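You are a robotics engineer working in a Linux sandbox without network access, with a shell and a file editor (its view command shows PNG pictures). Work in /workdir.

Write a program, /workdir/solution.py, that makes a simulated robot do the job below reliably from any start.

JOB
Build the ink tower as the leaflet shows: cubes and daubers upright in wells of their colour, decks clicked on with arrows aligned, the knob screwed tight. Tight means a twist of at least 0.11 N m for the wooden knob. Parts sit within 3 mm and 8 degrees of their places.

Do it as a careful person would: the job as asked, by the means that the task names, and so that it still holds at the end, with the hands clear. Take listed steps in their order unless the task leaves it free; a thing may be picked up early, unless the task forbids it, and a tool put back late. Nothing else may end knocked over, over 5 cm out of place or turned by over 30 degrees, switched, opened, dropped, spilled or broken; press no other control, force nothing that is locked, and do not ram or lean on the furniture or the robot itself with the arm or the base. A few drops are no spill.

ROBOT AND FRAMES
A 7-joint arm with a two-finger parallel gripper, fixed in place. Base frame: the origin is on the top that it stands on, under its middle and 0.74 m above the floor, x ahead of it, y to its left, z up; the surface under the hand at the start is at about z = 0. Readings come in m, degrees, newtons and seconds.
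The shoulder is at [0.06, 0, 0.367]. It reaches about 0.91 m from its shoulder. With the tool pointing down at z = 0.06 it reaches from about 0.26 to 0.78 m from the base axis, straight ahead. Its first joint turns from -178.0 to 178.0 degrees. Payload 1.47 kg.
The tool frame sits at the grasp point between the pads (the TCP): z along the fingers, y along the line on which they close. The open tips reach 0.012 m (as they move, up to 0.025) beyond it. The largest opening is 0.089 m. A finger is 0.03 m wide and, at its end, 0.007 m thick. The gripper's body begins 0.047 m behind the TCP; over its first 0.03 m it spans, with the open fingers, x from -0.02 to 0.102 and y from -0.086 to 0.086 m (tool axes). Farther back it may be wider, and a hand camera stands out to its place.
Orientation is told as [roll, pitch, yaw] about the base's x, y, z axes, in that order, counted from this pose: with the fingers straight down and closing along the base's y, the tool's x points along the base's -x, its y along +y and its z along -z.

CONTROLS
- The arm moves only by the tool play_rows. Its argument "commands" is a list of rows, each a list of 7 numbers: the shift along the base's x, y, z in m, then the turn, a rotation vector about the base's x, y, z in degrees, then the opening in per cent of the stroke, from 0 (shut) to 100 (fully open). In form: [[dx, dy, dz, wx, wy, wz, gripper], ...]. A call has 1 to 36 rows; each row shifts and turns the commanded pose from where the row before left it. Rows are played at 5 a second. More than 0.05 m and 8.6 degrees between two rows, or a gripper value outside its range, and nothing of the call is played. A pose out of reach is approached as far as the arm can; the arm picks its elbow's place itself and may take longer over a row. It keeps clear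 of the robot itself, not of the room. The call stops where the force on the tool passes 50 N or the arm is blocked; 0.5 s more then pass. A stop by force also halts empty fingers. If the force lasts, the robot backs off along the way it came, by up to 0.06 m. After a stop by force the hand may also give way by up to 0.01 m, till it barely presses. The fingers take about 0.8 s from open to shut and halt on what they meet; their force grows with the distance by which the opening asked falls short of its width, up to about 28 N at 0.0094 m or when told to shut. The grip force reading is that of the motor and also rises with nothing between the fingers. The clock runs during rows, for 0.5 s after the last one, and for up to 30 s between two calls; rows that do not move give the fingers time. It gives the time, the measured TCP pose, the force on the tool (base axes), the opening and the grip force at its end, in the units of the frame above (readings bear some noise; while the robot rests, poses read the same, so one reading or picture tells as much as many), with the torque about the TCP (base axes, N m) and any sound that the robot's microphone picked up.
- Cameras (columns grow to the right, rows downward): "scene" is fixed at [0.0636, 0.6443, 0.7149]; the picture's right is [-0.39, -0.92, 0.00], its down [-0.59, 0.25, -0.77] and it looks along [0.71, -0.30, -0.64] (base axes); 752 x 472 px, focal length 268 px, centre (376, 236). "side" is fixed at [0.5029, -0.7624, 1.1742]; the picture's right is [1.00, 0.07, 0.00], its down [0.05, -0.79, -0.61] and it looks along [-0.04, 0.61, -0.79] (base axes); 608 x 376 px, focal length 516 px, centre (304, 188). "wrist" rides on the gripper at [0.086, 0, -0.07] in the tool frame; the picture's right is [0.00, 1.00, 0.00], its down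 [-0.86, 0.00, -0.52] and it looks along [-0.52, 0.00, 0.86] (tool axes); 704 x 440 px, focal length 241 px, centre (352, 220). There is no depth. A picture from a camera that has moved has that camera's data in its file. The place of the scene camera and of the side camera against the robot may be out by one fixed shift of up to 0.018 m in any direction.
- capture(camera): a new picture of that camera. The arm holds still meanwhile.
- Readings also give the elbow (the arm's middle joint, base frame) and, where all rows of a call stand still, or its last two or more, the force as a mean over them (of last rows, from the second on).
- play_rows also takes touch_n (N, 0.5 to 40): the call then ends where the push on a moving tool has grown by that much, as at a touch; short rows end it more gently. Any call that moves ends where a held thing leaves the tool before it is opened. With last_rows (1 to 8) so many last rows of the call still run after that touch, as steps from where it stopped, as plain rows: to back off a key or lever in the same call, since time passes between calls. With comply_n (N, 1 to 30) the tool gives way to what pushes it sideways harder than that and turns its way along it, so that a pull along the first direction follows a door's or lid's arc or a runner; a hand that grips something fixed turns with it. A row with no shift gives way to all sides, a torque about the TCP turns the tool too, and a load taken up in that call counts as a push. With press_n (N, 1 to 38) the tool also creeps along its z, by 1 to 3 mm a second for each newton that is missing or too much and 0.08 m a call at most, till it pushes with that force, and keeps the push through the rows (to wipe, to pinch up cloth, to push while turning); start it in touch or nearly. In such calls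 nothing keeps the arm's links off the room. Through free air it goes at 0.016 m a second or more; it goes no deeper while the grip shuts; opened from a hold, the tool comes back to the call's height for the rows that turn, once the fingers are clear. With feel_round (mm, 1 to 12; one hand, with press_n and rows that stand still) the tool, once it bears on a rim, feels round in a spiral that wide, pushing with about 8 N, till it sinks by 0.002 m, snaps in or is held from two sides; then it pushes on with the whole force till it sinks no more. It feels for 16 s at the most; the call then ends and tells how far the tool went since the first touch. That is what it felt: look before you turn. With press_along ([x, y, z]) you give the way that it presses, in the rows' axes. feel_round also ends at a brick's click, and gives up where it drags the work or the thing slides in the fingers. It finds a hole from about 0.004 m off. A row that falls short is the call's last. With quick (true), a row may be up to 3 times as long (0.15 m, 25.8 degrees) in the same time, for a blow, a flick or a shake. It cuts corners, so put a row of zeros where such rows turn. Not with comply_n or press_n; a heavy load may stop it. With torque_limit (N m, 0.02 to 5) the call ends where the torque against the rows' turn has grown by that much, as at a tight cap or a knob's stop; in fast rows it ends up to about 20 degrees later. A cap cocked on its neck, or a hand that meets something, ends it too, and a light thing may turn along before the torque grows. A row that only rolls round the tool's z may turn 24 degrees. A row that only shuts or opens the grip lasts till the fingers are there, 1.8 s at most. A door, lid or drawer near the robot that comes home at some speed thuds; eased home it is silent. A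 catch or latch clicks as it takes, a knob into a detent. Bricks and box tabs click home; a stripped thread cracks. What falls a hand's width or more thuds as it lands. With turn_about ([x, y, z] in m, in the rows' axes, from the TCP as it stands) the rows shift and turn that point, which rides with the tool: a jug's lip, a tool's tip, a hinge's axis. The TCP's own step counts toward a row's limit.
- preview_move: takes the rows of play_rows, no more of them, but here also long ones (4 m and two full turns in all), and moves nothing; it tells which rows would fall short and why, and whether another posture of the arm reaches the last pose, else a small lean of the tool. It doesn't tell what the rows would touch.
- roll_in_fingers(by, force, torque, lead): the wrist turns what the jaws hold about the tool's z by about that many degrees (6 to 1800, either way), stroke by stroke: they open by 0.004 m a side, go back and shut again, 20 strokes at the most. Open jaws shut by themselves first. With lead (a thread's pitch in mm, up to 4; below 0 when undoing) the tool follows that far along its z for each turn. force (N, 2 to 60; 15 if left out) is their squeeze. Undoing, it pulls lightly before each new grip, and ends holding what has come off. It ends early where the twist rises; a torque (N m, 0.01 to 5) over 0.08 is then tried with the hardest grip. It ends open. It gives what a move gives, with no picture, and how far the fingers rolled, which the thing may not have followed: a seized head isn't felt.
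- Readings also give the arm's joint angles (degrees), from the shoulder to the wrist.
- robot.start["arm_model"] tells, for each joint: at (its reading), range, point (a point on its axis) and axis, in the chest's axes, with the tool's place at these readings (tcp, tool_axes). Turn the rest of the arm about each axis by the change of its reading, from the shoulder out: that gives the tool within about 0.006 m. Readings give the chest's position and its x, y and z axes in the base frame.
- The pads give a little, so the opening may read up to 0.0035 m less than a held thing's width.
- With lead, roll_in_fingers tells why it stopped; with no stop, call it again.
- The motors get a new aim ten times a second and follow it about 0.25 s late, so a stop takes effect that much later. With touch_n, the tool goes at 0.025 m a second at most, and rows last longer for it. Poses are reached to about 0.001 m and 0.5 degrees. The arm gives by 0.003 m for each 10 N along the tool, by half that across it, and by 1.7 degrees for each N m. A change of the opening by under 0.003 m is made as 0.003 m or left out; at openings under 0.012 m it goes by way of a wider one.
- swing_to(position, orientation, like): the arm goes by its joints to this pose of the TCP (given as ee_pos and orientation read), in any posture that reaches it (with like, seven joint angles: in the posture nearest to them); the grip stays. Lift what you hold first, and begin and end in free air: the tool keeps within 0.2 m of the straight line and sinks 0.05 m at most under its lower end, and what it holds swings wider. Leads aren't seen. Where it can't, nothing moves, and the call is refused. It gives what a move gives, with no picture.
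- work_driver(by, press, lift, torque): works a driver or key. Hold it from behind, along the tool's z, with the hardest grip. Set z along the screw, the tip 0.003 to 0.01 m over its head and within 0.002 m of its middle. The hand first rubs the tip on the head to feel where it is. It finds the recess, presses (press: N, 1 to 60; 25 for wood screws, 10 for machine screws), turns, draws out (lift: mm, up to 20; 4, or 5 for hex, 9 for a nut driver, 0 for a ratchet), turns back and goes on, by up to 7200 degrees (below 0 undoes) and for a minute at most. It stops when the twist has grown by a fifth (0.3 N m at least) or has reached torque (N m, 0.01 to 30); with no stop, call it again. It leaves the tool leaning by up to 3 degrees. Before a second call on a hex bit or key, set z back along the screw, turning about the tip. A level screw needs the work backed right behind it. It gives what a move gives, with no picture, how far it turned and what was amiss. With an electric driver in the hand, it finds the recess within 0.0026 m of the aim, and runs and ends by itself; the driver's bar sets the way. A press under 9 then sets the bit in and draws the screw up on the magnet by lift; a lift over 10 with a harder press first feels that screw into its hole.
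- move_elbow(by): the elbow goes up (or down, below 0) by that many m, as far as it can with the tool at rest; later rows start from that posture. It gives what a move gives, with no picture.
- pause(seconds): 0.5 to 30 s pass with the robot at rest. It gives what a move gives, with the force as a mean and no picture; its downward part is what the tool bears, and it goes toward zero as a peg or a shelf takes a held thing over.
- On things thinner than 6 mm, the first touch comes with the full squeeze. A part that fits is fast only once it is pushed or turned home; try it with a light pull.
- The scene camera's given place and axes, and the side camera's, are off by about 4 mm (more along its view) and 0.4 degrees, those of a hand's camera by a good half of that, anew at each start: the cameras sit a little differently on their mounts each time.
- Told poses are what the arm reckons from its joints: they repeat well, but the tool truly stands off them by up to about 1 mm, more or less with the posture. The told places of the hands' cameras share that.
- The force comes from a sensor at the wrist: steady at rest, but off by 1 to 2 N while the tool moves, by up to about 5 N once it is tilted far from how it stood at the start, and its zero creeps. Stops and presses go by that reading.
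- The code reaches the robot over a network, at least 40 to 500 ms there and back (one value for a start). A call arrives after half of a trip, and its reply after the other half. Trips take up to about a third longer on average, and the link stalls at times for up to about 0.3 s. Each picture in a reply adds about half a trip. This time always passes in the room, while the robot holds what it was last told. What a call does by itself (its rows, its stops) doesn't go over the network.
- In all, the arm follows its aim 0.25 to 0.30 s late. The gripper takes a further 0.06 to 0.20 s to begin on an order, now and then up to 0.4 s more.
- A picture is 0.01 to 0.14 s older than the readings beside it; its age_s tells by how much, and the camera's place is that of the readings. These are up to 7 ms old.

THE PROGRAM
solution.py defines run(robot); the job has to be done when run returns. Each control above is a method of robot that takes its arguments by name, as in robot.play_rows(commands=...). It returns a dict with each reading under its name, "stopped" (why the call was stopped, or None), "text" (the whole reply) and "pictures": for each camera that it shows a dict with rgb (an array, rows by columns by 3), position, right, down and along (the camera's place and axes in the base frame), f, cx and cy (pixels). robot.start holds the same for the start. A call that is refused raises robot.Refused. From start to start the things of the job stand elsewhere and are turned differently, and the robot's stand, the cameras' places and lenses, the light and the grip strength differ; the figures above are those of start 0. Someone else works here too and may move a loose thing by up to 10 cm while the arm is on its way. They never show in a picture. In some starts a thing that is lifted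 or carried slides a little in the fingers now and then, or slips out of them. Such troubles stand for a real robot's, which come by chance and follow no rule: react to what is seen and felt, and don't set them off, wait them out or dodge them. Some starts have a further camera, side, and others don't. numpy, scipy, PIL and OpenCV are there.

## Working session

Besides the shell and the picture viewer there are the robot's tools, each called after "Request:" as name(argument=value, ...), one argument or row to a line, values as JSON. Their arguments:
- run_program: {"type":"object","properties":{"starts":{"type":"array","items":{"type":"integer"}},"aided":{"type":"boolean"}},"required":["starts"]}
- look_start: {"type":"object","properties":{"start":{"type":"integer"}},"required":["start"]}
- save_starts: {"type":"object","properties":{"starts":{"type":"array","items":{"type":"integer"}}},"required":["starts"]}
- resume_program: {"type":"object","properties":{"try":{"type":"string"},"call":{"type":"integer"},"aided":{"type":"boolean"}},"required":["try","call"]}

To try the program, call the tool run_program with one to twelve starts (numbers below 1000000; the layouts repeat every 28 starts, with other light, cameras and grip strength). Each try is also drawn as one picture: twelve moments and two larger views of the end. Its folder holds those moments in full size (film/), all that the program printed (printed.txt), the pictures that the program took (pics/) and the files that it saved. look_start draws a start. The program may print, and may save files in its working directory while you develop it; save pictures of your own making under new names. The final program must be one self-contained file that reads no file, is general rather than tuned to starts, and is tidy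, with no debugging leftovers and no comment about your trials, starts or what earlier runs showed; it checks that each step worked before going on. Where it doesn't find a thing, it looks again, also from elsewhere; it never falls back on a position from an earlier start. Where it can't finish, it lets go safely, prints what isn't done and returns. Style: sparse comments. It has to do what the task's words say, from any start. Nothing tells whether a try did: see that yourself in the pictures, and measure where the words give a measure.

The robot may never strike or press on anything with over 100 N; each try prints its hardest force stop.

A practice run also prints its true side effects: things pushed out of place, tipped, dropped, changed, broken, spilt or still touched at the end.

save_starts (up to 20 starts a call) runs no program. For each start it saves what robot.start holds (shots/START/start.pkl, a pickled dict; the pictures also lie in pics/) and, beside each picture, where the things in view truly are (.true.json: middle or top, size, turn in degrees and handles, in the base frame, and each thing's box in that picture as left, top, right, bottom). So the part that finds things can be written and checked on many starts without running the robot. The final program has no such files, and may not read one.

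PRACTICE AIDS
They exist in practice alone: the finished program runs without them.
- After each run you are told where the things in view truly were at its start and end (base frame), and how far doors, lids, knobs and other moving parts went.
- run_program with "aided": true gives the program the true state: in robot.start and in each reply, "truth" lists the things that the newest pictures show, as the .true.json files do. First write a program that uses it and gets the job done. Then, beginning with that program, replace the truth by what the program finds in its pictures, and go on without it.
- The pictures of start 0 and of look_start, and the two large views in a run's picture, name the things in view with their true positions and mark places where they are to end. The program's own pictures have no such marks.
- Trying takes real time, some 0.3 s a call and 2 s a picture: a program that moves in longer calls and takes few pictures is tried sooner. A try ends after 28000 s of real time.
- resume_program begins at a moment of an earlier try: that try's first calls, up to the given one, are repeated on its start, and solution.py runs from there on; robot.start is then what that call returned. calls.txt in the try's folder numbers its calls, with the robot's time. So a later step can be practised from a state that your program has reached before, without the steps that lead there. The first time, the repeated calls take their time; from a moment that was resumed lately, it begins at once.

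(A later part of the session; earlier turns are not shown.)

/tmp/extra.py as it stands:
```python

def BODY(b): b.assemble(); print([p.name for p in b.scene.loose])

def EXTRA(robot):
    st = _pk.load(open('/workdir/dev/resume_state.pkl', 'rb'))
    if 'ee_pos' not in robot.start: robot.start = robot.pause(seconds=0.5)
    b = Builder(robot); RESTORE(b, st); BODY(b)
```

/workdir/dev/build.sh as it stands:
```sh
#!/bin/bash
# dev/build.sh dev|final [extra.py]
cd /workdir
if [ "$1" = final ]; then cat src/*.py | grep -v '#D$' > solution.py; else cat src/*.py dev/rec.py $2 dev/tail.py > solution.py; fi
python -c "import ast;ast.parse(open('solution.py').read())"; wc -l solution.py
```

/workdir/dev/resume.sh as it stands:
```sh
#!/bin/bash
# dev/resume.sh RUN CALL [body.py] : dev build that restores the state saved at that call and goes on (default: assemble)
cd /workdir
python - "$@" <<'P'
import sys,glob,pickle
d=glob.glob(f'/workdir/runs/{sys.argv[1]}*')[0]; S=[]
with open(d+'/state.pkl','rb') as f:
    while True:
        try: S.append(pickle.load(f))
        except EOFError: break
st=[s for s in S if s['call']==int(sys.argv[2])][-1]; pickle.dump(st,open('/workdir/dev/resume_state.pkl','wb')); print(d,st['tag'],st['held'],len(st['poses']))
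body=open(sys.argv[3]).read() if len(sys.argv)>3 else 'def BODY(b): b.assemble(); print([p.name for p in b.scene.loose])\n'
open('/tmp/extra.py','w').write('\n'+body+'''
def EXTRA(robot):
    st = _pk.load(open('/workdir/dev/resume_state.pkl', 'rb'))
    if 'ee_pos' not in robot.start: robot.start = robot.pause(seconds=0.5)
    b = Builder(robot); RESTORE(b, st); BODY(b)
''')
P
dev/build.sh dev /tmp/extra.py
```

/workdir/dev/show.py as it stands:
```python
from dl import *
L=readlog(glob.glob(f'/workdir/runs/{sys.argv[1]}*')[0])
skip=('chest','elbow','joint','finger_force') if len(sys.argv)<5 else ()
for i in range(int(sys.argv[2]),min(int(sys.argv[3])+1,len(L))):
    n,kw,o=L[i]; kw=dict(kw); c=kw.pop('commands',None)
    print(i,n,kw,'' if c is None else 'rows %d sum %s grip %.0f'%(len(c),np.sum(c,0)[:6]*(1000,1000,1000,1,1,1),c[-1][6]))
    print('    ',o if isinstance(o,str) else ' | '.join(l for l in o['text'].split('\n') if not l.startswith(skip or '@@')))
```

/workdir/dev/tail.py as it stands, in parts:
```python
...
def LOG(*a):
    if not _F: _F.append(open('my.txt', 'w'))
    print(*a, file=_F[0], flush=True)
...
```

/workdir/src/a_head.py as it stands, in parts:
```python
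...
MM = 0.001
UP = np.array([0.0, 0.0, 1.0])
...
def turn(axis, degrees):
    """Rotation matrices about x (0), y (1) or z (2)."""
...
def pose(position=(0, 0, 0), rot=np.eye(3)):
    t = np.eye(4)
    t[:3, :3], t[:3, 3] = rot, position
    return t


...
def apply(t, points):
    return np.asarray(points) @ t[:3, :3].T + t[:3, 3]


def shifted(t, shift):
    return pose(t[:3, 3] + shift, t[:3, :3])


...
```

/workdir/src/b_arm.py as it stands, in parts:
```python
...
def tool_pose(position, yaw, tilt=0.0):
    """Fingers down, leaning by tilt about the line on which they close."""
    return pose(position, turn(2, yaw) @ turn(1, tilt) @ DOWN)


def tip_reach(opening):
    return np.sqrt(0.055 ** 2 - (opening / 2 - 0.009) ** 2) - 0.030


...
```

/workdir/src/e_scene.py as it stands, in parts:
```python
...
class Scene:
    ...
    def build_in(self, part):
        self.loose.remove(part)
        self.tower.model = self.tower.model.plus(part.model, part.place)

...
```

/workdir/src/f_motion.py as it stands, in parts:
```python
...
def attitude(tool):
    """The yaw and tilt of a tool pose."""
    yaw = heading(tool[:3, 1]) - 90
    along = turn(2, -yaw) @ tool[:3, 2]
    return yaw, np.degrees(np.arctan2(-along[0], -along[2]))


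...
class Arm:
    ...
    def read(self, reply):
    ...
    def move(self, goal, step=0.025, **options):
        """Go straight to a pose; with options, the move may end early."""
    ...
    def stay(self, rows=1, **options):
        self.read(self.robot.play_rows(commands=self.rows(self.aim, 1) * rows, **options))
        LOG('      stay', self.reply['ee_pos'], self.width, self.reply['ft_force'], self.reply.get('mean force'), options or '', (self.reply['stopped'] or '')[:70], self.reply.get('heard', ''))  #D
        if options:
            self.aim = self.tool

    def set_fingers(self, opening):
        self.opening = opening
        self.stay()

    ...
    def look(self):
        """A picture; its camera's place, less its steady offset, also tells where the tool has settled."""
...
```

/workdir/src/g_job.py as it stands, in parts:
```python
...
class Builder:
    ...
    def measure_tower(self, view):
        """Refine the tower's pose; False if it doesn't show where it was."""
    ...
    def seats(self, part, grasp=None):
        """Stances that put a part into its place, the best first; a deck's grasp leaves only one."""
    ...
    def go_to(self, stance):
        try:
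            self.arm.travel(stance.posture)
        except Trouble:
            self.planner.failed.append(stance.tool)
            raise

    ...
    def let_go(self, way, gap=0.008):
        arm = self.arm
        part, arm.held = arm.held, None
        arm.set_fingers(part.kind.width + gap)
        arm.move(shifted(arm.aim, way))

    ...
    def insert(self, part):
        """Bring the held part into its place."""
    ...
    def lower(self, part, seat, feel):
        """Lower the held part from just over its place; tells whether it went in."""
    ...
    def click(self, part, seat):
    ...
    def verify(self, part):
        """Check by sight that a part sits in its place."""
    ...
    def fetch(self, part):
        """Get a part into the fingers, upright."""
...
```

```bash
cd /workdir; grep -v '^      \(move\|stay\|swing\)' runs/009_start3/my.txt | grep -v 'in hand\|seat cost\|seen\|gripped' | cut -c1-130 | sed -n '1,200p' | awk '/== knob/{exit} {print}'; grep -A200 '== knob' runs/009_start3/my.txt | cut -c1-170 | head -75; head -3 runs/009_start3/calls.txt; tail -2 runs/009_start3/calls.txt
```

```text
== cube deck call 0 time 203.7
   pick cube deck cost 6 [-169.   -0.] [ 0.  0. 90.] 
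      confirm cube deck score 0.39 share 0.05 [10.78 -4.02]
      found cube deck 0.91 [ 0.47  0.03 -0.  ] lean 0
   pick cube deck cost 6 [-172.    0.] [ 0.  0. 90.] 
   tower [-0.25 -0.41 -0.07] z 0.15 yaw 0.72 share 0.68
   aligned [0.3  0.07 9.75]
   touched [0.4  0.17 0.75] tool frame [ 0.37 -0.21]
   pressed [ 0.3   0.47 -0.35] ['heard: snap']
   verify [-0.29  0.4   0.  ] tool frame [ 0.4  -0.29] yaw -0.2 score 0.93 share 0.85
== yellow cube call 24 time 249.8
   pick yellow cube cost 14 [-217.    0.] [ 0.  0. 90.] 
   tower [-0.26 -0.04 -0.1 ] z 0.05 yaw -0.06 share 0.88
   tower [-0.04  0.11  0.04] z 0.09 yaw -0.00 share 0.78
   aligned [-0.21 -0.15  9.96]
   touched [-0.02 -0.32  0.01] tool frame [0.02 0.32]
   tower [-0.09 -0.22 -0.19] z -0.10 yaw 0.04 share 0.86
   verify [0.54 0.35 0.  ] tool frame [0.36 0.54] yaw -0.4 score 0.88 share 0.85
== green cube call 42 time 285.1
   pick green cube cost 19 [-197.    0.] [ 0.  0. 90.] 
   tower [0.08 0.14 0.19] z 0.09 yaw 0.06 share 0.82
   tower [-0.03 -0.   -0.11] z -0.02 yaw -0.08 share 0.77
   aligned [-0.07 -0.09 10.16]
   touched [ 0.21 -0.3   0.32] tool frame [0.25 0.27]
   tower [0.08 0.01 0.22] z 0.20 yaw 0.01 share 0.80
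   verify [0.36 0.38 0.  ] tool frame [0.38 0.36] yaw -0.8 score 0.95 share 0.79
== teal cube call 60 time 321.8
   pick teal cube cost 12 [-147.    0.] [ 0.  0. 90.] 
   tower [-0.11  0.11 -0.45] z -0.25 yaw -0.00 share 0.89
   tower [0.1  0.11 0.13] z -0.13 yaw 0.04 share 0.72
   aligned [-0.7  -0.61  7.82]
   touched [ 0.2  -0.21  3.42] tool frame [-0.23 -0.19]
   tower [ 0.09 -0.38 -0.07] z -0.20 yaw -0.00 share 0.89
   verify [0.26 0.65 0.  ] tool frame [-0.65 -0.26] yaw 0.8 score 0.95 share 0.61
== blue cube call 80 time 361.2
   pick blue cube cost 15 [28. -0.] [ 0.  0. 90.] 
   tower [-0.19  0.24 -0.15] z -0.35 yaw -0.00 share 0.91
   tower [-0.01  0.49 -0.11] z -0.45 yaw -0.04 share 0.74
   aligned [-0.16 -0.22  9.9 ]
   touched [ 0.29 -0.22  0.75] tool frame [ 0.19 -0.32]
   tower [ 0.   -0.31  0.06] z -0.40 yaw 0.03 share 0.90
   verify [0.29 0.32 0.  ] tool frame [ 0.29 -0.32] yaw -1.0 score 0.96 share 0.54
== dauber deck call 98 time 396.7
   pick dauber deck cost 14 [-218.    0.] [ 0.  0. 90.] 
   tower [ 0.28 -0.4  -0.11] z -0.50 yaw -0.09 share 0.81
   aligned [-0.   -0.35  9.6 ]
   touched [ 0.4  -0.45  6.3 ] tool frame [ 0.39 -0.45]
   aligned [ 0.2  -0.75  9.5 ]
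   touched [-0.1  -0.55  6.1 ] tool frame [0.56 0.03]
   aligned [-0.   -0.15  9.9 ]
   touched [ 0.2  -0.05  6.  ] tool frame [ 0.02 -0.2 ]
   felt [-0.3   1.55  2.3 ]
   pressed [-0.    0.95  0.4 ] ['heard: snap']
   verify [-0.24 -0.1   0.  ] tool frame [-0.24  0.1 ] yaw -0.6 score 0.97 share 0.93
== pink dauber call 131 time 463.9
   pick pink dauber cost 11 [60. -0.] [ 0.  0. 90.] 
   tower [-0.   -0.33  0.95] z 0.45 yaw 0.04 share 0.91
   tower [-0.07  0.11 -0.22] z 0.23 yaw 0.00 share 0.88
   aligned [-0.08  0.16 13.12]
   touched [0.06 0.27 7.27] tool frame [-0.23 -0.15]
   tower [ 0.03  0.08 -0.06] z 0.17 yaw -0.02 share 0.86
   aligned [ 0.02  0.49 10.23]
   touched [-0.18  0.39  5.13] tool frame [-0.43  0.02]
   tower [ 0.03 -0.04  0.23] z 0.40 yaw -0.00 share 0.91
   verify [-0.49 -0.06  0.  ] tool frame [-0.45 -0.19] yaw 0.0 score 0.95 share 1.00
== red dauber call 154 time 508.2
   pick red dauber cost 10 [-180.   -0.] [ 0.  0. 90.] 
   tower [0.45 0.11 0.1 ] z 0.50 yaw 0.03 share 0.82
   tower [-0.34  0.15  0.02] z 0.52 yaw 0.00 share 0.65
   aligned [ 0.07 -0.3  10.88]
   touched [ 0.07 -0.4  -0.42] tool frame [-0.08  0.4 ]
   tower [ 0.06 -0.11 -0.01] z 0.51 yaw 0.03 share 0.80
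   verify [-0.   0.8  0. ] tool frame [0.7 0.4] yaw -0.0 score 0.92 share 1.00
== green dauber call 175 time 549.3
   pick green dauber cost 14 [-150.   -0.] [ 0.  0. 90.] 
   tower [-0.25  0.13  0.31] z 0.82 yaw -0.00 share 0.88
   tower [ 0.25  0.2  -0.38] z 0.44 yaw -0.10 share 0.59
   aligned [-0.28 -0.51  9.76]
   touched [-0.08 -0.71 -0.24] tool frame [-0.62 -0.34]
   tower [-0.07  0.03 -0.18] z 0.26 yaw 0.10 share 0.88
   verify [ 0.04 -0.02 -0.  ] tool frame [-0.03 -0.04] yaw -0.0 score 0.90 share 1.00
== blue dauber call 195 time 590.2
   pick blue dauber cost 12 [ 0. -0.] [ 0.  0. 90.] 
   tower [-0.29 -0.31  0.1 ] z 0.36 yaw -0.07 share 0.93
   tower [ 0.05 -0.06 -0.01] z 0.35 yaw -0.04 share 0.84
   aligned [ 0.28  0.09 10.95]
   touched [ 0.48  0.29 -0.25] tool frame [-0.53 -0.2 ]
   tower [0.42 0.03 0.11] z 0.46 yaw 0.04 share 0.95
   verify [0.41 0.5  0.  ] tool frame [ 0.11 -0.64] yaw -0.0 score 0.99 share 0.92
== knob call 214 time 631.9
   pick knob cost 15 [30. -0.] [ 0.  0. 90.] 
      swing [ 663.1  -250.32  126.67] [30. -0.] [-23.  49.  -0.  78.   0.  53. 127.] dq 2 637.0 
      stay [0.6629, -0.2504, 0.1269] 0.0691 [-0.1, 0.4, -0.2] [-0.23, 0.31, -0.07]   
   seen [-0.05 -0.47  0.  ]
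      move [0.6632, -0.2508, 0.1088] [ 0.15 -0.01  0.13] [-0.3, 0.3, -0.2]  
      move [0.6628, -0.2506, 0.0368] [-0.25  0.19  0.13] [-0.3, 0.4, 0.0] {'touch_n': 7} 
      stay [0.6627, -0.2505, 0.0369] 0.0296 [-0.3, 0.4, -0.1] [-0.28, 0.42, -0.01]   
   gripped [-0.46 -0.01  0.  ] share 0.44
      move [0.6629, -0.2512, 0.1266] [-0.15 -0.41 -0.07] [-0.3, 0.3, -0.3]  
   seat cost 15
      swing [326.94 -80.66 275.13] [22.  0.] [-17. -36.   0. 157.   0.  58. 141.] dq 1 654.3 
   in hand [-0.06  0.04  0.  ] share 0.78 0.0296
   tower [-0.5  -0.01 -0.06] z 0.39 yaw 0.06 share 0.94
      move [0.3252, -0.081, 0.2595] [-0.68 -0.11  0.21] [0.1, 0.4, -0.2]  
      move [0.3257, -0.0811, 0.1993] [-0.18 -0.21  0.01] [-0.1, 0.4, -0.2]  
   in hand [-0.08  0.06  0.  ] share 0.69 0.0296
   tower [-0.06 -0.05  0.02] z 0.42 yaw -0.05 share 0.90
   aligned [-0.18 -0.24 14.05]
      move [0.3259, -0.0808, 0.1939] [ 0.02  0.09 11.66] [-0.4, 1.0, 0.8] {'touch_n': 4} stopped in row 5: the force on the tool changed by as much as was aske
   touched [0.09 0.15 8.58] tool frame [-0.14  0.1 ]
      move [0.326, -0.081, 0.1993] [ 0.19 -0.05 -0.02] [-0.3, 0.2, -0.4]  
   in hand [0.02 0.04 0.  ] share 0.69 0.0296
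   tower [ 0.14  0.13 -0.1 ] z 0.31 yaw 0.04 share 0.93
   aligned [-0.18  0.07 13.86]
      move [0.3262, -0.0807, 0.1939] [ 0.39  0.25 11.45] [0.0, 0.6, 0.2] {'touch_n': 4} stopped in row 5: the force on the tool changed by as much as was aske
   touched [0.24 0.11 8.69] tool frame [-0.27  0.01]
      move [0.3256, -0.0814, 0.1994] [-0.36 -0.58  0.19] [-0.1, 0.5, -0.4]  
   in hand [ 0.1   0.05 -0.  ] share 0.72 0.0296
   tower [-0.57  0.2   0.13] z 0.45 yaw 0.52 share 0.91
      move [0.3251, -0.0799, 0.1972] [-0.83 -0.06  0.  ] [-0.2, 0.3, -0.5]  
      move [0.326, -0.0804, 0.1972] [-0.21  0.16  0.35] [-0.2, 0.2, -0.4]  
   aligned [ 0.62  0.22 11.85]
      move [0.3256, -0.0802, 0.1938] [-0.61  0.36 11.8 ] [-1.2, 0.9, 0.2] {'touch_n': 4} stopped in row 3: the force on the tool changed by as much as was aske
   touched [0.22 0.42 8.45] tool frame [-0.36  0.31]
      stay [0.3251, -0.0816, 0.1944] 0.0296 [0.7, 4.4, -0.7] [-2.49, 1.13, 7.58] {'press_n': 10, 'feel_round': 3} stopped in row 4: it sank and bears again, or is held fr
   felt [-0.28 -0.98  9.05]
!! TROUBLE the knob does not go into its place call 238
      move [0.3246, -0.0829, 0.2644] [-0.02 -0.85  0.01] [0.0, 0.3, -0.5]  
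   set down [ 0.58 -0.22  0.04] [30. -0.]
      swing [ 579.47 -220.3   126.9 ] [30. -0.] [-23.  34.   0. 106.  -0.  41. 127.] dq 0 691.5 
      move [0.579, -0.2202, 0.0636] [-0.47  0.1  -0.3 ] [-0.4, 0.3, -0.2]  
      move [0.5793, -0.2208, 0.0373] [-0.17 -0.5   4.4 ] [-0.4, 0.4, -0.1] {'touch_n': 3} stopped in row 11: the force on the tool changed by as much as was ask
      stay [0.5794, -0.2209, 0.0372] 0.0445 [-0.3, 0.3, -0.4] [-0.21, 0.39, -0.43]   
      move [0.5792, -0.2202, 0.1272] [-0.1  0.6 -0.1] [-0.5, 0.7, 0.0]  
   pick knob cost 1 [30. -0.] [ 0.  0. 90.] 
      swing [ 579.75 -220.51  126.67] [30.  0.] [-23.  34.  -0. 106.   0.  41. 127.] dq 0 703.5 
      stay [0.5803, -0.2204, 0.1267] 0.0691 [-0.4, 0.5, -0.3] [-0.42, 0.37, -0.22]   
   seen [ 0.03 -0.07  0.  ]
      move [0.5799, -0.2201, 0.1088] [0.13 0.47 0.13] [-0.2, 0.5, -0.2]  
      move [0.5796, -0.2205, 0.0371] [-0.17  0.07  0.43] [-0.4, 0.5, -0.1] {'touch_n': 7} 
      stay [0.5794, -0.2204, 0.037] 0.0296 [-0.4, 0.5, 0.0] [-0.41, 0.43, -0.06]   
   gripped [-0.46  0.06 -0.  ] share 0.52
      move [0.5797, -0.2212, 0.1269] [-0.07 -0.63  0.23] [-0.3, 0.4, -0.3]  
   seat cost 13
      swing [325.95 -80.39 275.12] [23.  0.] [-17. -36.  -0. 158.  -0.  59. 141.] dq 1 721.1 
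   in hand [0.02 0.03 0.  ] share 0.78 0.0296
   tower [-6.81  2.41 -0.18] z 0.27 yaw 1.06 share 0.95
      move [0.3184, -0.0782, 0.2595] [-0.06  0.14  0.24] [-0.1, 0.3, -0.4]  
      move [0.3186, -0.0782, 0.1992] [ 0.14  0.14 -0.06] [0.0, 0.4, -0.2]  
   in hand [ 0.02  0.08 -0.  ] share 0.70 0.0296
   tower [ 0.06 -0.34  0.14] z 0.41 yaw -0.05 share 0.92
      move [0.3183, -0.0788, 0.197] [ 0.02 -0.05 -0.23] [-0.2, 0.3, -0.3]  
   aligned [-0.23 -0.12 11.59]
      move [0.319, -0.0779, 0.1935] [ 0.72  0.85 10.86] [0.4, 2.2, -0.3] {'touch_n': 4} stopped in row 4: the force on the tool changed by as much as was aske
   touched [0.47 0.78 8.09] tool frame [-0.75  0.52]
      move [0.3165, -0.0796, 0.1945] [-2.03 -0.92 -4.91] [-0.1, 0.2, -15.2]  
      move [0.3185, -0.0784, 0.1996] [-0.03  0.28  0.19] [0.2, 0.4, -14.9]  
   in hand [ 0.01  0.1  -0.  ] share 0.67 0.0296
   tower [0.9  0.99 3.91] z 4.32 yaw 1.20 share 0.90
      move [0.3202, -0.0779, 0.1994] [0.51 0.09 0.58] [0.0, 0.3, -15.5]  
      move [0.3195, -0.0772, 0.1983] [0.59 0.59 0.39] [-0.5, 0.6, -14.9]  
   aligned [ 0.08  0.49 11.3 ]
      move [0.3217, -0.0766, 0.1937] [ 2.79  1.19 10.09] [-3.7, 3.9, -3.3] {'touch_n': 4} stopped in row 7: the force on the tool changed by as much as was aske
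   touched [2.28 1.09 6.7 ] tool frame [-2.52  0.09]
1 2.5 s play_rows
2 4.0 s swing_to
3 4.5 s capture
358 740.9 s play_rows
359 743.5 s play_rows
```

```bash
cd /workdir; grep -B2 'touched' runs/009_start3/my.txt | grep -v '^--' | cut -c1-110 | head -60 | grep -v aligned; grep -A3 felt runs/009_start3/my.txt | head -5 | cut -c1-200; cd dev; python show.py 009 122 128 | cut -c1-520
```

```text
      move [0.327, -0.0808, 0.0975] [0.12 0.08 4.18] [-0.9, 0.8, 1.0] {'touch_n': 4} stopped in row 7: the for
   touched [0.4  0.17 0.75] tool frame [ 0.37 -0.21]
      move [0.3029, -0.0487, 0.0897] [-0.06 -0.21  3.01] [-0.3, 0.8, 0.4] {'touch_n': 4} stopped in row 7: the
   touched [-0.02 -0.32  0.01] tool frame [0.02 0.32]
      move [0.2937, -0.106, 0.0889] [ 0.14 -0.25  3.37] [-0.5, 0.3, 0.7] {'touch_n': 4} stopped in row 7: the 
   touched [ 0.21 -0.3   0.32] tool frame [0.25 0.27]
      move [0.3518, -0.1132, 0.0927] [0.46 0.22 6.84] [0.0, 1.0, -0.4] {'touch_n': 4} stopped in row 5: the fo
   touched [ 0.2  -0.21  3.42] tool frame [-0.23 -0.19]
      move [0.3592, -0.0558, 0.0892] [0.3  0.24 3.54] [-0.2, 0.3, 0.2] {'touch_n': 4} stopped in row 7: the fo
   touched [ 0.29 -0.22  0.75] tool frame [ 0.19 -0.32]
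      move [0.3272, -0.0815, 0.1515] [ 0.15 -0.11  9.49] [-0.8, 0.9, 0.4] {'touch_n': 4} stopped in row 4: the
   touched [ 0.4  -0.45  6.3 ] tool frame [ 0.39 -0.45]
      move [0.3267, -0.0816, 0.1513] [-0.42 -0.18  9.4 ] [-0.9, 0.5, -0.3] {'touch_n': 4} stopped in row 4: th
   touched [-0.1  -0.55  6.1 ] tool frame [0.56 0.03]
      move [0.327, -0.0811, 0.1512] [0.24 0.17 9.28] [-0.7, 0.9, -0.1] {'touch_n': 4} stopped in row 4: the fo
   touched [ 0.2  -0.05  6.  ] tool frame [ 0.02 -0.2 ]
      move [0.3021, -0.0482, 0.1426] [-0.02  0.38 10.17] [-0.5, 0.5, -0.1] {'touch_n': 4} stopped in row 5: th
   touched [0.06 0.27 7.27] tool frame [-0.23 -0.15]
      move [0.3019, -0.048, 0.1404] [-0.47  0.21  8.33] [-0.2, 1.0, -0.6] {'touch_n': 4} stopped in row 5: the
   touched [-0.18  0.39  5.13] tool frame [-0.43  0.02]
      move [0.2943, -0.1056, 0.1359] [ 0.   -0.13  3.05] [-0.2, 0.4, 0.7] {'touch_n': 4} stopped in row 7: the
   touched [ 0.07 -0.4  -0.42] tool frame [-0.08  0.4 ]
      move [0.3513, -0.1134, 0.1354] [-0.31 -0.52  2.14] [-0.3, 0.4, 0.3] {'touch_n': 4} stopped in row 7: the
   touched [-0.08 -0.71 -0.24] tool frame [-0.62 -0.34]
      move [0.3595, -0.0561, 0.135] [-0.06  0.56  2.71] [-0.4, 0.7, 0.5] {'touch_n': 4} stopped in row 7: the 
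   touched [ 0.48  0.29 -0.25] tool frame [-0.53 -0.2 ]
      move [0.3259, -0.0808, 0.1939] [ 0.02  0.09 11.66] [-0.4, 1.0, 0.8] {'touch_n': 4} stopped in row 5: the
   touched [0.09 0.15 8.58] tool frame [-0.14  0.1 ]
      move [0.3262, -0.0807, 0.1939] [ 0.39  0.25 11.45] [0.0, 0.6, 0.2] {'touch_n': 4} stopped in row 5: the 
   touched [0.24 0.11 8.69] tool frame [-0.27  0.01]
      move [0.3256, -0.0802, 0.1938] [-0.61  0.36 11.8 ] [-1.2, 0.9, 0.2] {'touch_n': 4} stopped in row 3: the
   touched [0.22 0.42 8.45] tool frame [-0.36  0.31]
      move [0.319, -0.0779, 0.1935] [ 0.72  0.85 10.86] [0.4, 2.2, -0.3] {'touch_n': 4} stopped in row 4: the 
   touched [0.47 0.78 8.09] tool frame [-0.75  0.52]
      move [0.3217, -0.0766, 0.1937] [ 2.79  1.19 10.09] [-3.7, 3.9, -3.3] {'touch_n': 4} stopped in row 7: th
   touched [2.28 1.09 6.7 ] tool frame [-2.52  0.09]
   felt [-0.3   1.55  2.3 ]
      stay [0.3268, -0.0801, 0.1456] 0.0179 [-10.4, -2.4, 22.7] [-9.61, -1.42, 21.31] {'press_n': 25}  snap
   pressed [-0.    0.95  0.4 ] ['heard: snap']
      stay [0.3266, -0.0798, 0.1458] 0.0179 [-0.7, -4.5, -0.8] [-1.95, -4.18, 2.3] {'press_n': 2}  
--
122 capture {'camera': 'wrist'} 
     taken
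123 play_rows {} rows 3 sum [ 0.36  0.64 -1.87  0.    0.    0.  ] grip 0
     time: 442.3 | ee_pos: [0.3272, -0.0802, 0.1552] | orientation: [0.1, 0.2, 82.2] | ft_force: [-0.4, 0.7, -1.1] | mean force: [-0.23, 0.58, -1.14] | wrist_torque: [-0.11, -0.04, 0.0] | width: 0.0179
124 play_rows {} rows 3 sum [-0.4  -0.85 -0.5   0.    0.    0.  ] grip 0
     time: 444.0 | ee_pos: [0.3268, -0.0812, 0.1551] | orientation: [0.1, 0.2, 82.2] | ft_force: [-0.2, 0.6, -1.3] | mean force: [-0.31, 0.6, -1.25] | wrist_torque: [-0.09, -0.02, 0.0] | width: 0.0179
125 play_rows {'touch_n': 4} rows 7 sum [  0.    0.  -12.9   0.    0.    0. ] grip 0
     time: 445.9 | ee_pos: [0.327, -0.0811, 0.1512] | orientation: [0.1, 0.2, 82.2] | ft_force: [-0.7, 0.9, -0.1] | wrist_torque: [-0.08, 0.0, 0.0] | width: 0.0179 | stopped in row 4: the force on the tool changed by as much as was asked; the commanded pose now lies on the row's line, as far along as the tool got
126 play_rows {'press_n': 10, 'feel_round': 3} rows 4 sum [0. 0. 0. 0. 0. 0.] grip 0
     time: 455.3 | ee_pos: [0.3265, -0.0795, 0.1475] | orientation: [0.0, 1.1, 82.2] | ft_force: [-1.6, -2.6, 0.1] | mean force: [-1.44, 0.98, 6.75] | wrist_torque: [-0.25, 0.02, 0.0] | width: 0.0179 | the tool went since the first touch: [-0.0006, 0.0017, -0.0037] | stopped in row 4: it sank and bears again, or is held from two sides; the commanded pose is now the measured one
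127 play_rows {'press_n': 25} rows 8 sum [0. 0. 0. 0. 0. 0.] grip 0
     time: 458.1 | ee_pos: [0.3268, -0.0801, 0.1456] | orientation: [0.1, 0.7, 82.2] | ft_force: [-10.4, -2.4, 22.7] | mean force: [-9.61, -1.42, 21.31] | wrist_torque: [0.11, 0.28, 0.06] | width: 0.0179 | heard: snap
128 play_rows {'press_n': 2} rows 3 sum [0. 0. 0. 0. 0. 0.] grip 0
     time: 459.8 | ee_pos: [0.3266, -0.0798, 0.1458] | orientation: [-0.1, 0.7, 82.2] | ft_force: [-0.7, -4.5, -0.8] | mean force: [-1.95, -4.18, 2.3] | wrist_torque: [0.05, -0.02, 0.04] | width: 0.0179
```

```bash
cd /workdir
cat > dev/k1.py <<'E'
def T(r): LOG(' | '.join(l for l in r['text'].split('\n') if not l.startswith(('chest', 'elbow'))))
def BODY(b):
    arm, tower, part = b.arm, b.scene.tower, b.arm.held; R = arm.robot
    rot = arm.aim[:3, :3]; seat = pose(apply(tower.pose, part.place) - rot @ arm.grasp[:3, 3], rot)
    b.lower(part, seat, False)
    arm.stay(4, press_n=5); T(arm.reply)
    arm.held = None
    for k in range(7):
        r = R.roll_in_fingers(by=360, force=15, torque=0.05, lead=1.25); T(r); arm.read(r); arm.aim = arm.tool
        arm.look()
        if r['stopped']: break
E
dev/resume.sh 009 228 dev/k1.py
```

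```text
/workdir/runs/009_start3 look knob 2
1573 solution.py
```

Request:
resume_program(
  try="009_start3",
  call=320,
)

```text
start 3: the program ran to its end; ended at 855 s after 16 calls; force stops 0; side effects: none; picture: runs/010_start3/film.png
truly, at the start (base frame, m): tower base middle [0.327, -0.081, 0.03], turned -98.0 degrees; sealed pink cube middle [0.27, 0.305, 0.011], turned -121.0 degrees; sealed orange cube middle [0.485, -0.121, 0.011], turned 54.0 degrees; sealed red cube middle [0.175, 0.356, 0.011], turned 13.0 degrees; sealed purple cube middle [0.23, 0.113, 0.011], turned -78.0 degrees; sealed yellow cube middle [0.26, 0.167, 0.011], turned -37.0 degrees; sealed green cube middle [0.744, -0.153, 0.011], turned -105.0 degrees; sealed teal cube middle [0.377, 0.233, 0.011], turned 123.0 degrees; sealed blue cube middle [0.69, -0.027, 0.011], turned 118.0 degrees; pink dauber middle [0.456, -0.309, 0.02], turned 30.0 degrees; red dauber middle [0.227, 0.214, 0.02], turned -153.0 degrees; green dauber middle [0.645, -0.156, 0.02], turned 34.0 degrees; blue dauber middle [0.417, 0.268, 0.02], turned -18.0 degrees; cube deck middle [0.432, 0.06, 0.025], turned -79.0 degrees; dauber deck middle [0.576, -0.064, 0.033], turned -38.0 degrees; wooden knob middle [0.663, -0.25, 0.015], turned -17.0 degrees
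truly, at the end (base frame, m): tower base middle [0.327, -0.081, 0.03], turned -98.0 degrees; sealed pink cube middle [0.302, -0.048, 0.026], turned 83.0 degrees; sealed orange cube middle [0.295, -0.106, 0.026], turned 82.0 degrees; sealed red cube middle [0.352, -0.113, 0.026], turned -98.0 degrees; sealed purple cube middle [0.359, -0.056, 0.026], turned -98.0 degrees; sealed yellow cube middle [0.302, -0.049, 0.067], turned -7.0 degrees; sealed green cube middle [0.295, -0.106, 0.067], turned -97.0 degrees; sealed teal cube middle [0.352, -0.113, 0.067], turned -97.0 degrees; sealed blue cube middle [0.359, -0.056, 0.067], turned 173.0 degrees; pink dauber middle [0.302, -0.048, 0.117], turned 85.0 degrees; red dauber middle [0.295, -0.106, 0.117], turned -132.0 degrees; green dauber middle [0.352, -0.114, 0.117], turned 116.0 degrees; blue dauber middle [0.36, -0.056, 0.117], turned 34.0 degrees; cube deck middle [0.327, -0.081, 0.076], turned -97.0 degrees; dauber deck middle [0.327, -0.081, 0.125], turned -98.0 degrees; wooden knob middle [0.327, -0.081, 0.164], turned -4.0 degrees
```

```bash
cd /workdir; cut -c1-700 runs/010_start3/my.txt; ls runs/010_start3/pics | grep wrist.png | tail -12
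```

```text
      move [0.3262, -0.0802, 0.1973] [0.09 0.4  0.09] [-0.3, 0.4, -0.4]  
      move [0.3257, -0.0811, 0.1972] [-0.09  0.19  0.49] [-0.4, 0.3, -0.3]  
   aligned [-0.18 -0.21 11.91]
      move [0.3262, -0.0805, 0.1936] [ 0.41  0.79 11.8 ] [-0.5, 1.0, 0.4] {'touch_n': 4} stopped in row 3: the force on the tool changed by as much as was aske
   touched [0.32 0.39 8.31] tool frame [-0.45  0.24]
      stay [0.3263, -0.0808, 0.1936] 0.0296 [-1.7, 5.2, 5.4] [-1.69, 4.53, 5.25] {'press_n': 5}  
time: 667.5 | ee_pos: [0.3263, -0.0808, 0.1936] | orientation: [0.1, -0.3, 22.4] | ft_force: [-1.7, 5.2, 5.4] | mean force: [-1.69, 4.53, 5.25] | wrist_torque: [-0.02, 0.02, -0.01] | width: 0.0296 | finger_force: 27.9 | joint angles: [-16.4, -25.1, -0.8, 165.4, 0.0, 39.5, 140.5] | joints allow a turn about the tool's z of: [80.0, -360.0]
time: 696.8 | ee_pos: [0.3269, -0.0809, 0.1935] | orientation: [0.7, 0.1, 21.8] | ft_force: [-0.2, 0.4, -0.1] | mean force: [-0.16, 0.33, -0.18] | wrist_torque: [-0.06, 0.0, 0.0] | width: 0.0445 | finger_force: 0.0 | joint angles: [-43.0, -27.0, 29.1, 164.1, 19.9, 42.2, 126.4] | fingers rolled: 360.0 | strokes: 3
time: 726.2 | ee_pos: [0.3266, -0.0811, 0.193] | orientation: [0.8, -0.2, 21.7] | ft_force: [-0.1, 0.3, -0.3] | mean force: [-0.25, 0.38, -0.22] | wrist_torque: [-0.05, 0.0, 0.0] | width: 0.044 | finger_force: 0.1 | joint angles: [-42.8, -27.0, 28.7, 164.4, 20.2, 41.9, 126.1] | fingers rolled: 360.0 | strokes: 3
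time: 755.3 | ee_pos: [0.3266, -0.0809, 0.1919] | orientation: [1.1, 0.3, 21.4] | ft_force: [-0.2, 0.4, -0.4] | mean force: [-0.02, 0.24, -0.57] | wrist_torque: [-0.07, -0.01, 0.0] | width: 0.044 | finger_force: 0.1 | joint angles: [-43.9, -26.7, 29.8, 163.9, 20.4, 42.4, 126.3] | fingers rolled: 360.0 | strokes: 3
time: 784.9 | ee_pos: [0.3269, -0.0809, 0.1912] | orientation: [1.2, 0.0, 21.6] | ft_force: [-0.1, 0.2, -0.4] | mean force: [0.0, 0.28, -0.46] | wrist_torque: [-0.03, 0.0, 0.0] | width: 0.044 | finger_force: 0.0 | joint angles: [-43.5, -26.4, 29.3, 164.0, 20.4, 42.0, 126.0] | fingers rolled: 360.0 | strokes: 3
time: 814.4 | ee_pos: [0.3264, -0.081, 0.1907] | orientation: [2.0, -0.3, 21.0] | ft_force: [0.1, 0.4, -0.5] | mean force: [-0.09, 0.41, -0.53] | wrist_torque: [-0.06, 0.02, 0.0] | width: 0.044 | finger_force: 0.1 | joint angles: [-43.2, -25.9, 28.3, 163.9, 20.7, 42.1, 125.8] | fingers rolled: 360.0 | strokes: 3
time: 853.8 | ee_pos: [0.3268, -0.0812, 0.1909] | orientation: [0.3, -1.8, 102.2] | ft_force: [-0.1, 0.2, -0.8] | mean force: [0.06, 0.16, -0.66] | wrist_torque: [-0.03, 0.01, 0.0] | width: 0.0435 | finger_force: 0.0 | joint angles: [-30.8, -23.8, 14.6, 164.1, 11.2, 40.8, 51.8] | fingers rolled: 328.0 | strokes: 4 | stopped: the twist at the wrist rose to the torque asked for
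END real 357 cpu 2 calls 16
366_wrist.png
373_wrist.png
375_wrist.png
378_wrist.png
380_wrist.png
383_wrist.png
385_wrist.png
```

```bash
cd /workdir; cat > dev/k2.py <<'E'
def T(r): LOG(' | '.join(l for l in r['text'].split('\n') if not l.startswith(('chest', 'elbow', 'joint', 'ft_', 'finger_'))))
def BODY(b):
    arm, tower = b.arm, b.scene.tower; R = arm.robot; part = b.scene.loose[0]
    arm.aim = arm.tool; arm.opening = .044
    at = apply(tower.pose, part.place) + UP * (part.kind.tips + tip_reach(.03) + .001)
    arm.move(tool_pose(at, attitude(arm.tool)[0])); T(arm.reply)
    arm.set_fingers(0); T(arm.reply)
    for k in range(16):
        r = R.play_rows(commands=[[0, 0, 0, 0, 0, -4, 0]] + [[0] * 7] * 2); T(r)
E
dev/resume.sh 010 16 dev/k2.py; tail -1 runs/010_start3/calls.txt
```

```text
/workdir/runs/010_start3 look None 2
1571 solution.py
336 854.3 s capture
```

Request:
resume_program(
  try="010_start3",
  call=336,
)

```text
start 3: the program ran to its end; ended at 886 s after 18 calls; force stops 0; side effects: tower knob is still touched; picture: runs/011_start3/film.png
truly, at the start (base frame, m): tower base middle [0.327, -0.081, 0.03], turned -98.0 degrees; sealed pink cube middle [0.27, 0.305, 0.011], turned -121.0 degrees; sealed orange cube middle [0.485, -0.121, 0.011], turned 54.0 degrees; sealed red cube middle [0.175, 0.356, 0.011], turned 13.0 degrees; sealed purple cube middle [0.23, 0.113, 0.011], turned -78.0 degrees; sealed yellow cube middle [0.26, 0.167, 0.011], turned -37.0 degrees; sealed green cube middle [0.744, -0.153, 0.011], turned -105.0 degrees; sealed teal cube middle [0.377, 0.233, 0.011], turned 123.0 degrees; sealed blue cube middle [0.69, -0.027, 0.011], turned 118.0 degrees; pink dauber middle [0.456,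 -0.309, 0.02], turned 30.0 degrees; red dauber middle [0.227, 0.214, 0.02], turned -153.0 degrees; green dauber middle [0.645, -0.156, 0.02], turned 34.0 degrees; blue dauber middle [0.417, 0.268, 0.02], turned -18.0 degrees; cube deck middle [0.432, 0.06, 0.025], turned -79.0 degrees; dauber deck middle [0.576, -0.064, 0.033], turned -38.0 degrees; wooden knob middle [0.663, -0.25, 0.015], turned -17.0 degrees
truly, at the end (base frame, m): tower base middle [0.327, -0.081, 0.03], turned -98.0 degrees; sealed orange cube middle [0.295, -0.106, 0.026], turned 82.0 degrees; sealed red cube middle [0.352, -0.113, 0.026], turned -98.0 degrees; sealed green cube middle [0.295, -0.106, 0.067], turned -98.0 degrees; sealed teal cube middle [0.352, -0.113, 0.067], turned -97.0 degrees; pink dauber middle [0.302, -0.048, 0.117], turned 84.0 degrees; red dauber middle [0.295, -0.105, 0.117], turned -132.0 degrees; green dauber middle [0.352, -0.114, 0.117], turned 116.0 degrees; blue dauber middle [0.36, -0.057, 0.117], turned 34.0 degrees; cube deck middle [0.327, -0.081, 0.076], turned -97.0 degrees; dauber deck middle [0.327, -0.081, 0.125], turned -98.0 degrees; wooden knob middle [0.327, -0.081, 0.164], turned -25.0 degrees; leaflet middle [0.681, 0.171, 0.133], turned -45.0 degrees
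```

```bash
cd /workdir; cut -c1-300 runs/011_start3/my.txt
```

```text
      move [0.3262, -0.0806, 0.1868] [-0.25  0.07  0.73] [0.1, 0.3, -0.7]  
time: 856.5 | ee_pos: [0.3262, -0.0806, 0.1868] | orientation: [0.0, -0.2, 102.1] | mean force: [0.2, 0.19, -0.65] | wrist_torque: [-0.04, 0.03, 0.0] | width: 0.0435
      stay [0.3266, -0.0806, 0.1869] 0.0296 [2.2, 0.9, -0.4] [1.38, 0.74, -0.54]   
time: 858.8 | ee_pos: [0.3266, -0.0806, 0.1869] | orientation: [0.0, -0.2, 102.1] | mean force: [1.38, 0.74, -0.54] | wrist_torque: [-0.04, 0.01, 0.0] | width: 0.0296
time: 860.4 | ee_pos: [0.3269, -0.0804, 0.1867] | orientation: [0.0, -0.2, 98.3] | mean force: [0.15, 0.97, 2.66] | wrist_torque: [0.02, 0.03, 0.11] | width: 0.0296
time: 862.1 | ee_pos: [0.3269, -0.0804, 0.1867] | orientation: [0.1, -0.3, 94.4] | mean force: [-0.15, 0.26, 3.07] | wrist_torque: [-0.02, 0.03, 0.13] | width: 0.0296
time: 863.7 | ee_pos: [0.3269, -0.0804, 0.1867] | orientation: [0.1, -0.3, 90.3] | mean force: [-0.02, 0.28, 2.94] | wrist_torque: [0.03, 0.06, 0.17] | width: 0.0296
time: 865.4 | ee_pos: [0.3269, -0.0805, 0.1867] | orientation: [0.1, -0.3, 86.6] | mean force: [-0.1, 1.15, 2.67] | wrist_torque: [-0.02, 0.01, 0.19] | width: 0.0296
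time: 867.1 | ee_pos: [0.3269, -0.0803, 0.1867] | orientation: [0.1, 0.1, 82.4] | mean force: [0.17, 0.26, 1.4] | wrist_torque: [-0.06, -0.02, 0.19] | width: 0.0296
time: 868.7 | ee_pos: [0.3269, -0.0803, 0.1867] | orientation: [0.1, 0.1, 78.8] | mean force: [-0.01, 0.12, 0.04] | wrist_torque: [-0.02, 0.02, 0.27] | width: 0.0296
time: 870.4 | ee_pos: [0.327, -0.0803, 0.1868] | orientation: [0.1, 0.1, 74.8] | mean force: [-1.54, 0.09, 2.67] | wrist_torque: [-0.04, 0.05, 0.37] | width: 0.0296
time: 872.1 | ee_pos: [0.327, -0.0803, 0.1868] | orientation: [0.0, -0.2, 71.0] | mean force: [-1.8, -0.25, 2.61] | wrist_torque: [-0.06, 0.06, 0.44] | width: 0.0296
time: 873.8 | ee_pos: [0.327, -0.0803, 0.1868] | orientation: [0.0, -0.1, 66.9] | mean force: [-1.45, 0.2, 2.84] | wrist_torque: [-0.02, 0.06, 0.37] | width: 0.0296
time: 875.5 | ee_pos: [0.3271, -0.0802, 0.1868] | orientation: [0.1, -0.1, 62.7] | mean force: [-1.5, 0.56, 2.92] | wrist_torque: [-0.08, 0.02, 0.3] | width: 0.0296
time: 877.2 | ee_pos: [0.3272, -0.0801, 0.1869] | orientation: [0.1, 0.0, 58.6] | mean force: [-1.27, 0.52, 3.05] | wrist_torque: [-0.06, 0.05, 0.31] | width: 0.0296
time: 879.0 | ee_pos: [0.3272, -0.0801, 0.1869] | orientation: [0.0, 0.0, 55.0] | mean force: [-0.85, 2.04, 2.92] | wrist_torque: [-0.03, 0.02, 0.39] | width: 0.0296
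time: 880.8 | ee_pos: [0.3272, -0.08, 0.1869] | orientation: [-0.1, 0.1, 51.2] | mean force: [-1.36, 0.42, 2.68] | wrist_torque: [0.01, 0.08, 0.48] | width: 0.0296
time: 882.4 | ee_pos: [0.3271, -0.0802, 0.1869] | orientation: [-0.1, 0.1, 46.9] | mean force: [-1.26, 0.69, 2.8] | wrist_torque: [-0.03, 0.06, 0.32] | width: 0.0296
time: 884.1 | ee_pos: [0.3272, -0.0802, 0.1869] | orientation: [-0.1, 0.1, 42.6] | mean force: [-1.24, 0.96, 2.63] | wrist_torque: [-0.06, 0.04, 0.29] | width: 0.0296
time: 885.8 | ee_pos: [0.3271, -0.0803, 0.1872] | orientation: [-0.1, 0.2, 39.1] | mean force: [-0.96, 0.51, 2.66] | wrist_torque: [-0.03, 0.01, 0.36] | width: 0.0296
END real 64 cpu 1 calls 18
```

```bash
cd /workdir
cat > dev/k3.py <<'E'
def trials(b, part, offs):
    arm, tower = b.arm, b.scene.tower
    rot = tool_pose((0, 0, 0), attitude(arm.aim)[0])[:3, :3]; seat = pose(apply(tower.pose, part.place) - rot @ arm.grasp[:3, 3], rot)
    def S(tag): LOG('T', tag, (arm.tool - seat)[:3, 3] * 1000, 'part', (part.pose[:3, 3] - apply(tower.pose, part.place)) * 1000, arm.reply['orientation'], arm.reply.get('mean force'), (arm.reply['stopped'] or '')[:60], arm.reply.get('heard', ''))
    for off, opt in offs:
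        s = shifted(seat, np.r_[off, 0] * MM)
        arm.move(shifted(s, UP * (part.kind.depth + .003)))
        arm.move(shifted(s, -UP * .003), .002, touch_n=4); S(f'-- {off} {opt} touch')
        try: arm.stay(5, **opt); S('press')
        except arm.robot.Refused as e: LOG('T refused', e)
        arm.stay(2, press_n=1.5); S('relax')
        arm.move(shifted(arm.tool, UP * .014), .004, touch_n=8); S('up')
        if arm.reply['stopped']: return False
    return True
def BODY(b):
    P, C = dict(press_n=8), dict(press_n=8, comply_n=1)
    part = b.arm.held
    if trials(b, part, [((0, 0), P), ((0, -1), P), ((0, -1), C), ((1, 0), P), ((1, 0), C), ((0, 1), P), ((-1, 0), P), ((0, -1.8), C)]):
        seat = b.insert(part); b.click(part, seat)
    b.let_go(UP * .085); b.verify(part); b.scene.build_in(part)
    part = b.scene.loose[0]; b.fetch(part); b.go_to(b.seats(part)[0]); b.measure_tower(b.arm.look())
    b.arm.move(shifted(b.arm.aim, -UP * .07)); b.measure_tower(b.arm.look())
    trials(b, part, [((0, 0), P), ((0, -1), P), ((0, 1), P), ((1, 0), P), ((-1, 0), P), ((0, -1.6), P), ((0, -1.6), C), ((1.6, 0), C), ((2.3, 0), C)])
E
dev/resume.sh 009 122 dev/k3.py
```

```text
/workdir/runs/009_start3 look dauber deck 7
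1585 solution.py
```

Request:
resume_program(
  try="009_start3",
  call=214,
)

```text
start 3: the program ran to its end; ended at 669 s after 122 calls; force stops 0; side effects: tower dauber pink is still touched; picture: runs/012_start3/film.png
truly, at the start (base frame, m): tower base middle [0.327, -0.081, 0.03], turned -98.0 degrees; sealed pink cube middle [0.27, 0.305, 0.011], turned -121.0 degrees; sealed orange cube middle [0.485, -0.121, 0.011], turned 54.0 degrees; sealed red cube middle [0.175, 0.356, 0.011], turned 13.0 degrees; sealed purple cube middle [0.23, 0.113, 0.011], turned -78.0 degrees; sealed yellow cube middle [0.26, 0.167, 0.011], turned -37.0 degrees; sealed green cube middle [0.744, -0.153, 0.011], turned -105.0 degrees; sealed teal cube middle [0.377, 0.233, 0.011], turned 123.0 degrees; sealed blue cube middle [0.69, -0.027, 0.011], turned 118.0 degrees; pink dauber middle [0.456, -0.309, 0.02], turned 30.0 degrees; red dauber middle [0.227, 0.214, 0.02], turned -153.0 degrees; green dauber middle [0.645, -0.156, 0.02], turned 34.0 degrees; blue dauber middle [0.417, 0.268, 0.02], turned -18.0 degrees; cube deck middle [0.432, 0.06, 0.025], turned -79.0 degrees; dauber deck middle [0.576, -0.064, 0.033], turned -38.0 degrees; wooden knob middle [0.663, -0.25, 0.015], turned -17.0 degrees
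truly, at the end (base frame, m): tower base middle [0.327, -0.081, 0.03], turned -98.0 degrees; sealed pink cube middle [0.302, -0.048, 0.026], turned 82.0 degrees; sealed orange cube middle [0.294, -0.106, 0.026], turned 82.0 degrees; sealed red cube middle [0.352, -0.113, 0.026], turned -98.0 degrees; sealed purple cube middle [0.359, -0.056, 0.026], turned -98.0 degrees; sealed yellow cube middle [0.302, -0.049, 0.067], turned -7.0 degrees; sealed green cube middle [0.294, -0.106, 0.067], turned -98.0 degrees; sealed teal cube middle [0.352, -0.113, 0.067], turned -97.0 degrees; sealed blue cube middle [0.359, -0.056, 0.067], turned 173.0 degrees; pink dauber middle [0.303, -0.049, 0.139], turned 83.0 degrees; red dauber middle [0.227, 0.214, 0.02], turned -153.0 degrees; green dauber middle [0.645, -0.156, 0.02], turned 34.0 degrees; blue dauber middle [0.417, 0.268, 0.02], turned -18.0 degrees; cube deck middle [0.327, -0.081, 0.076], turned -97.0 degrees; dauber deck middle [0.327, -0.081, 0.125], turned -98.0 degrees; wooden knob middle [0.663, -0.25, 0.015], turned -17.0 degrees
```

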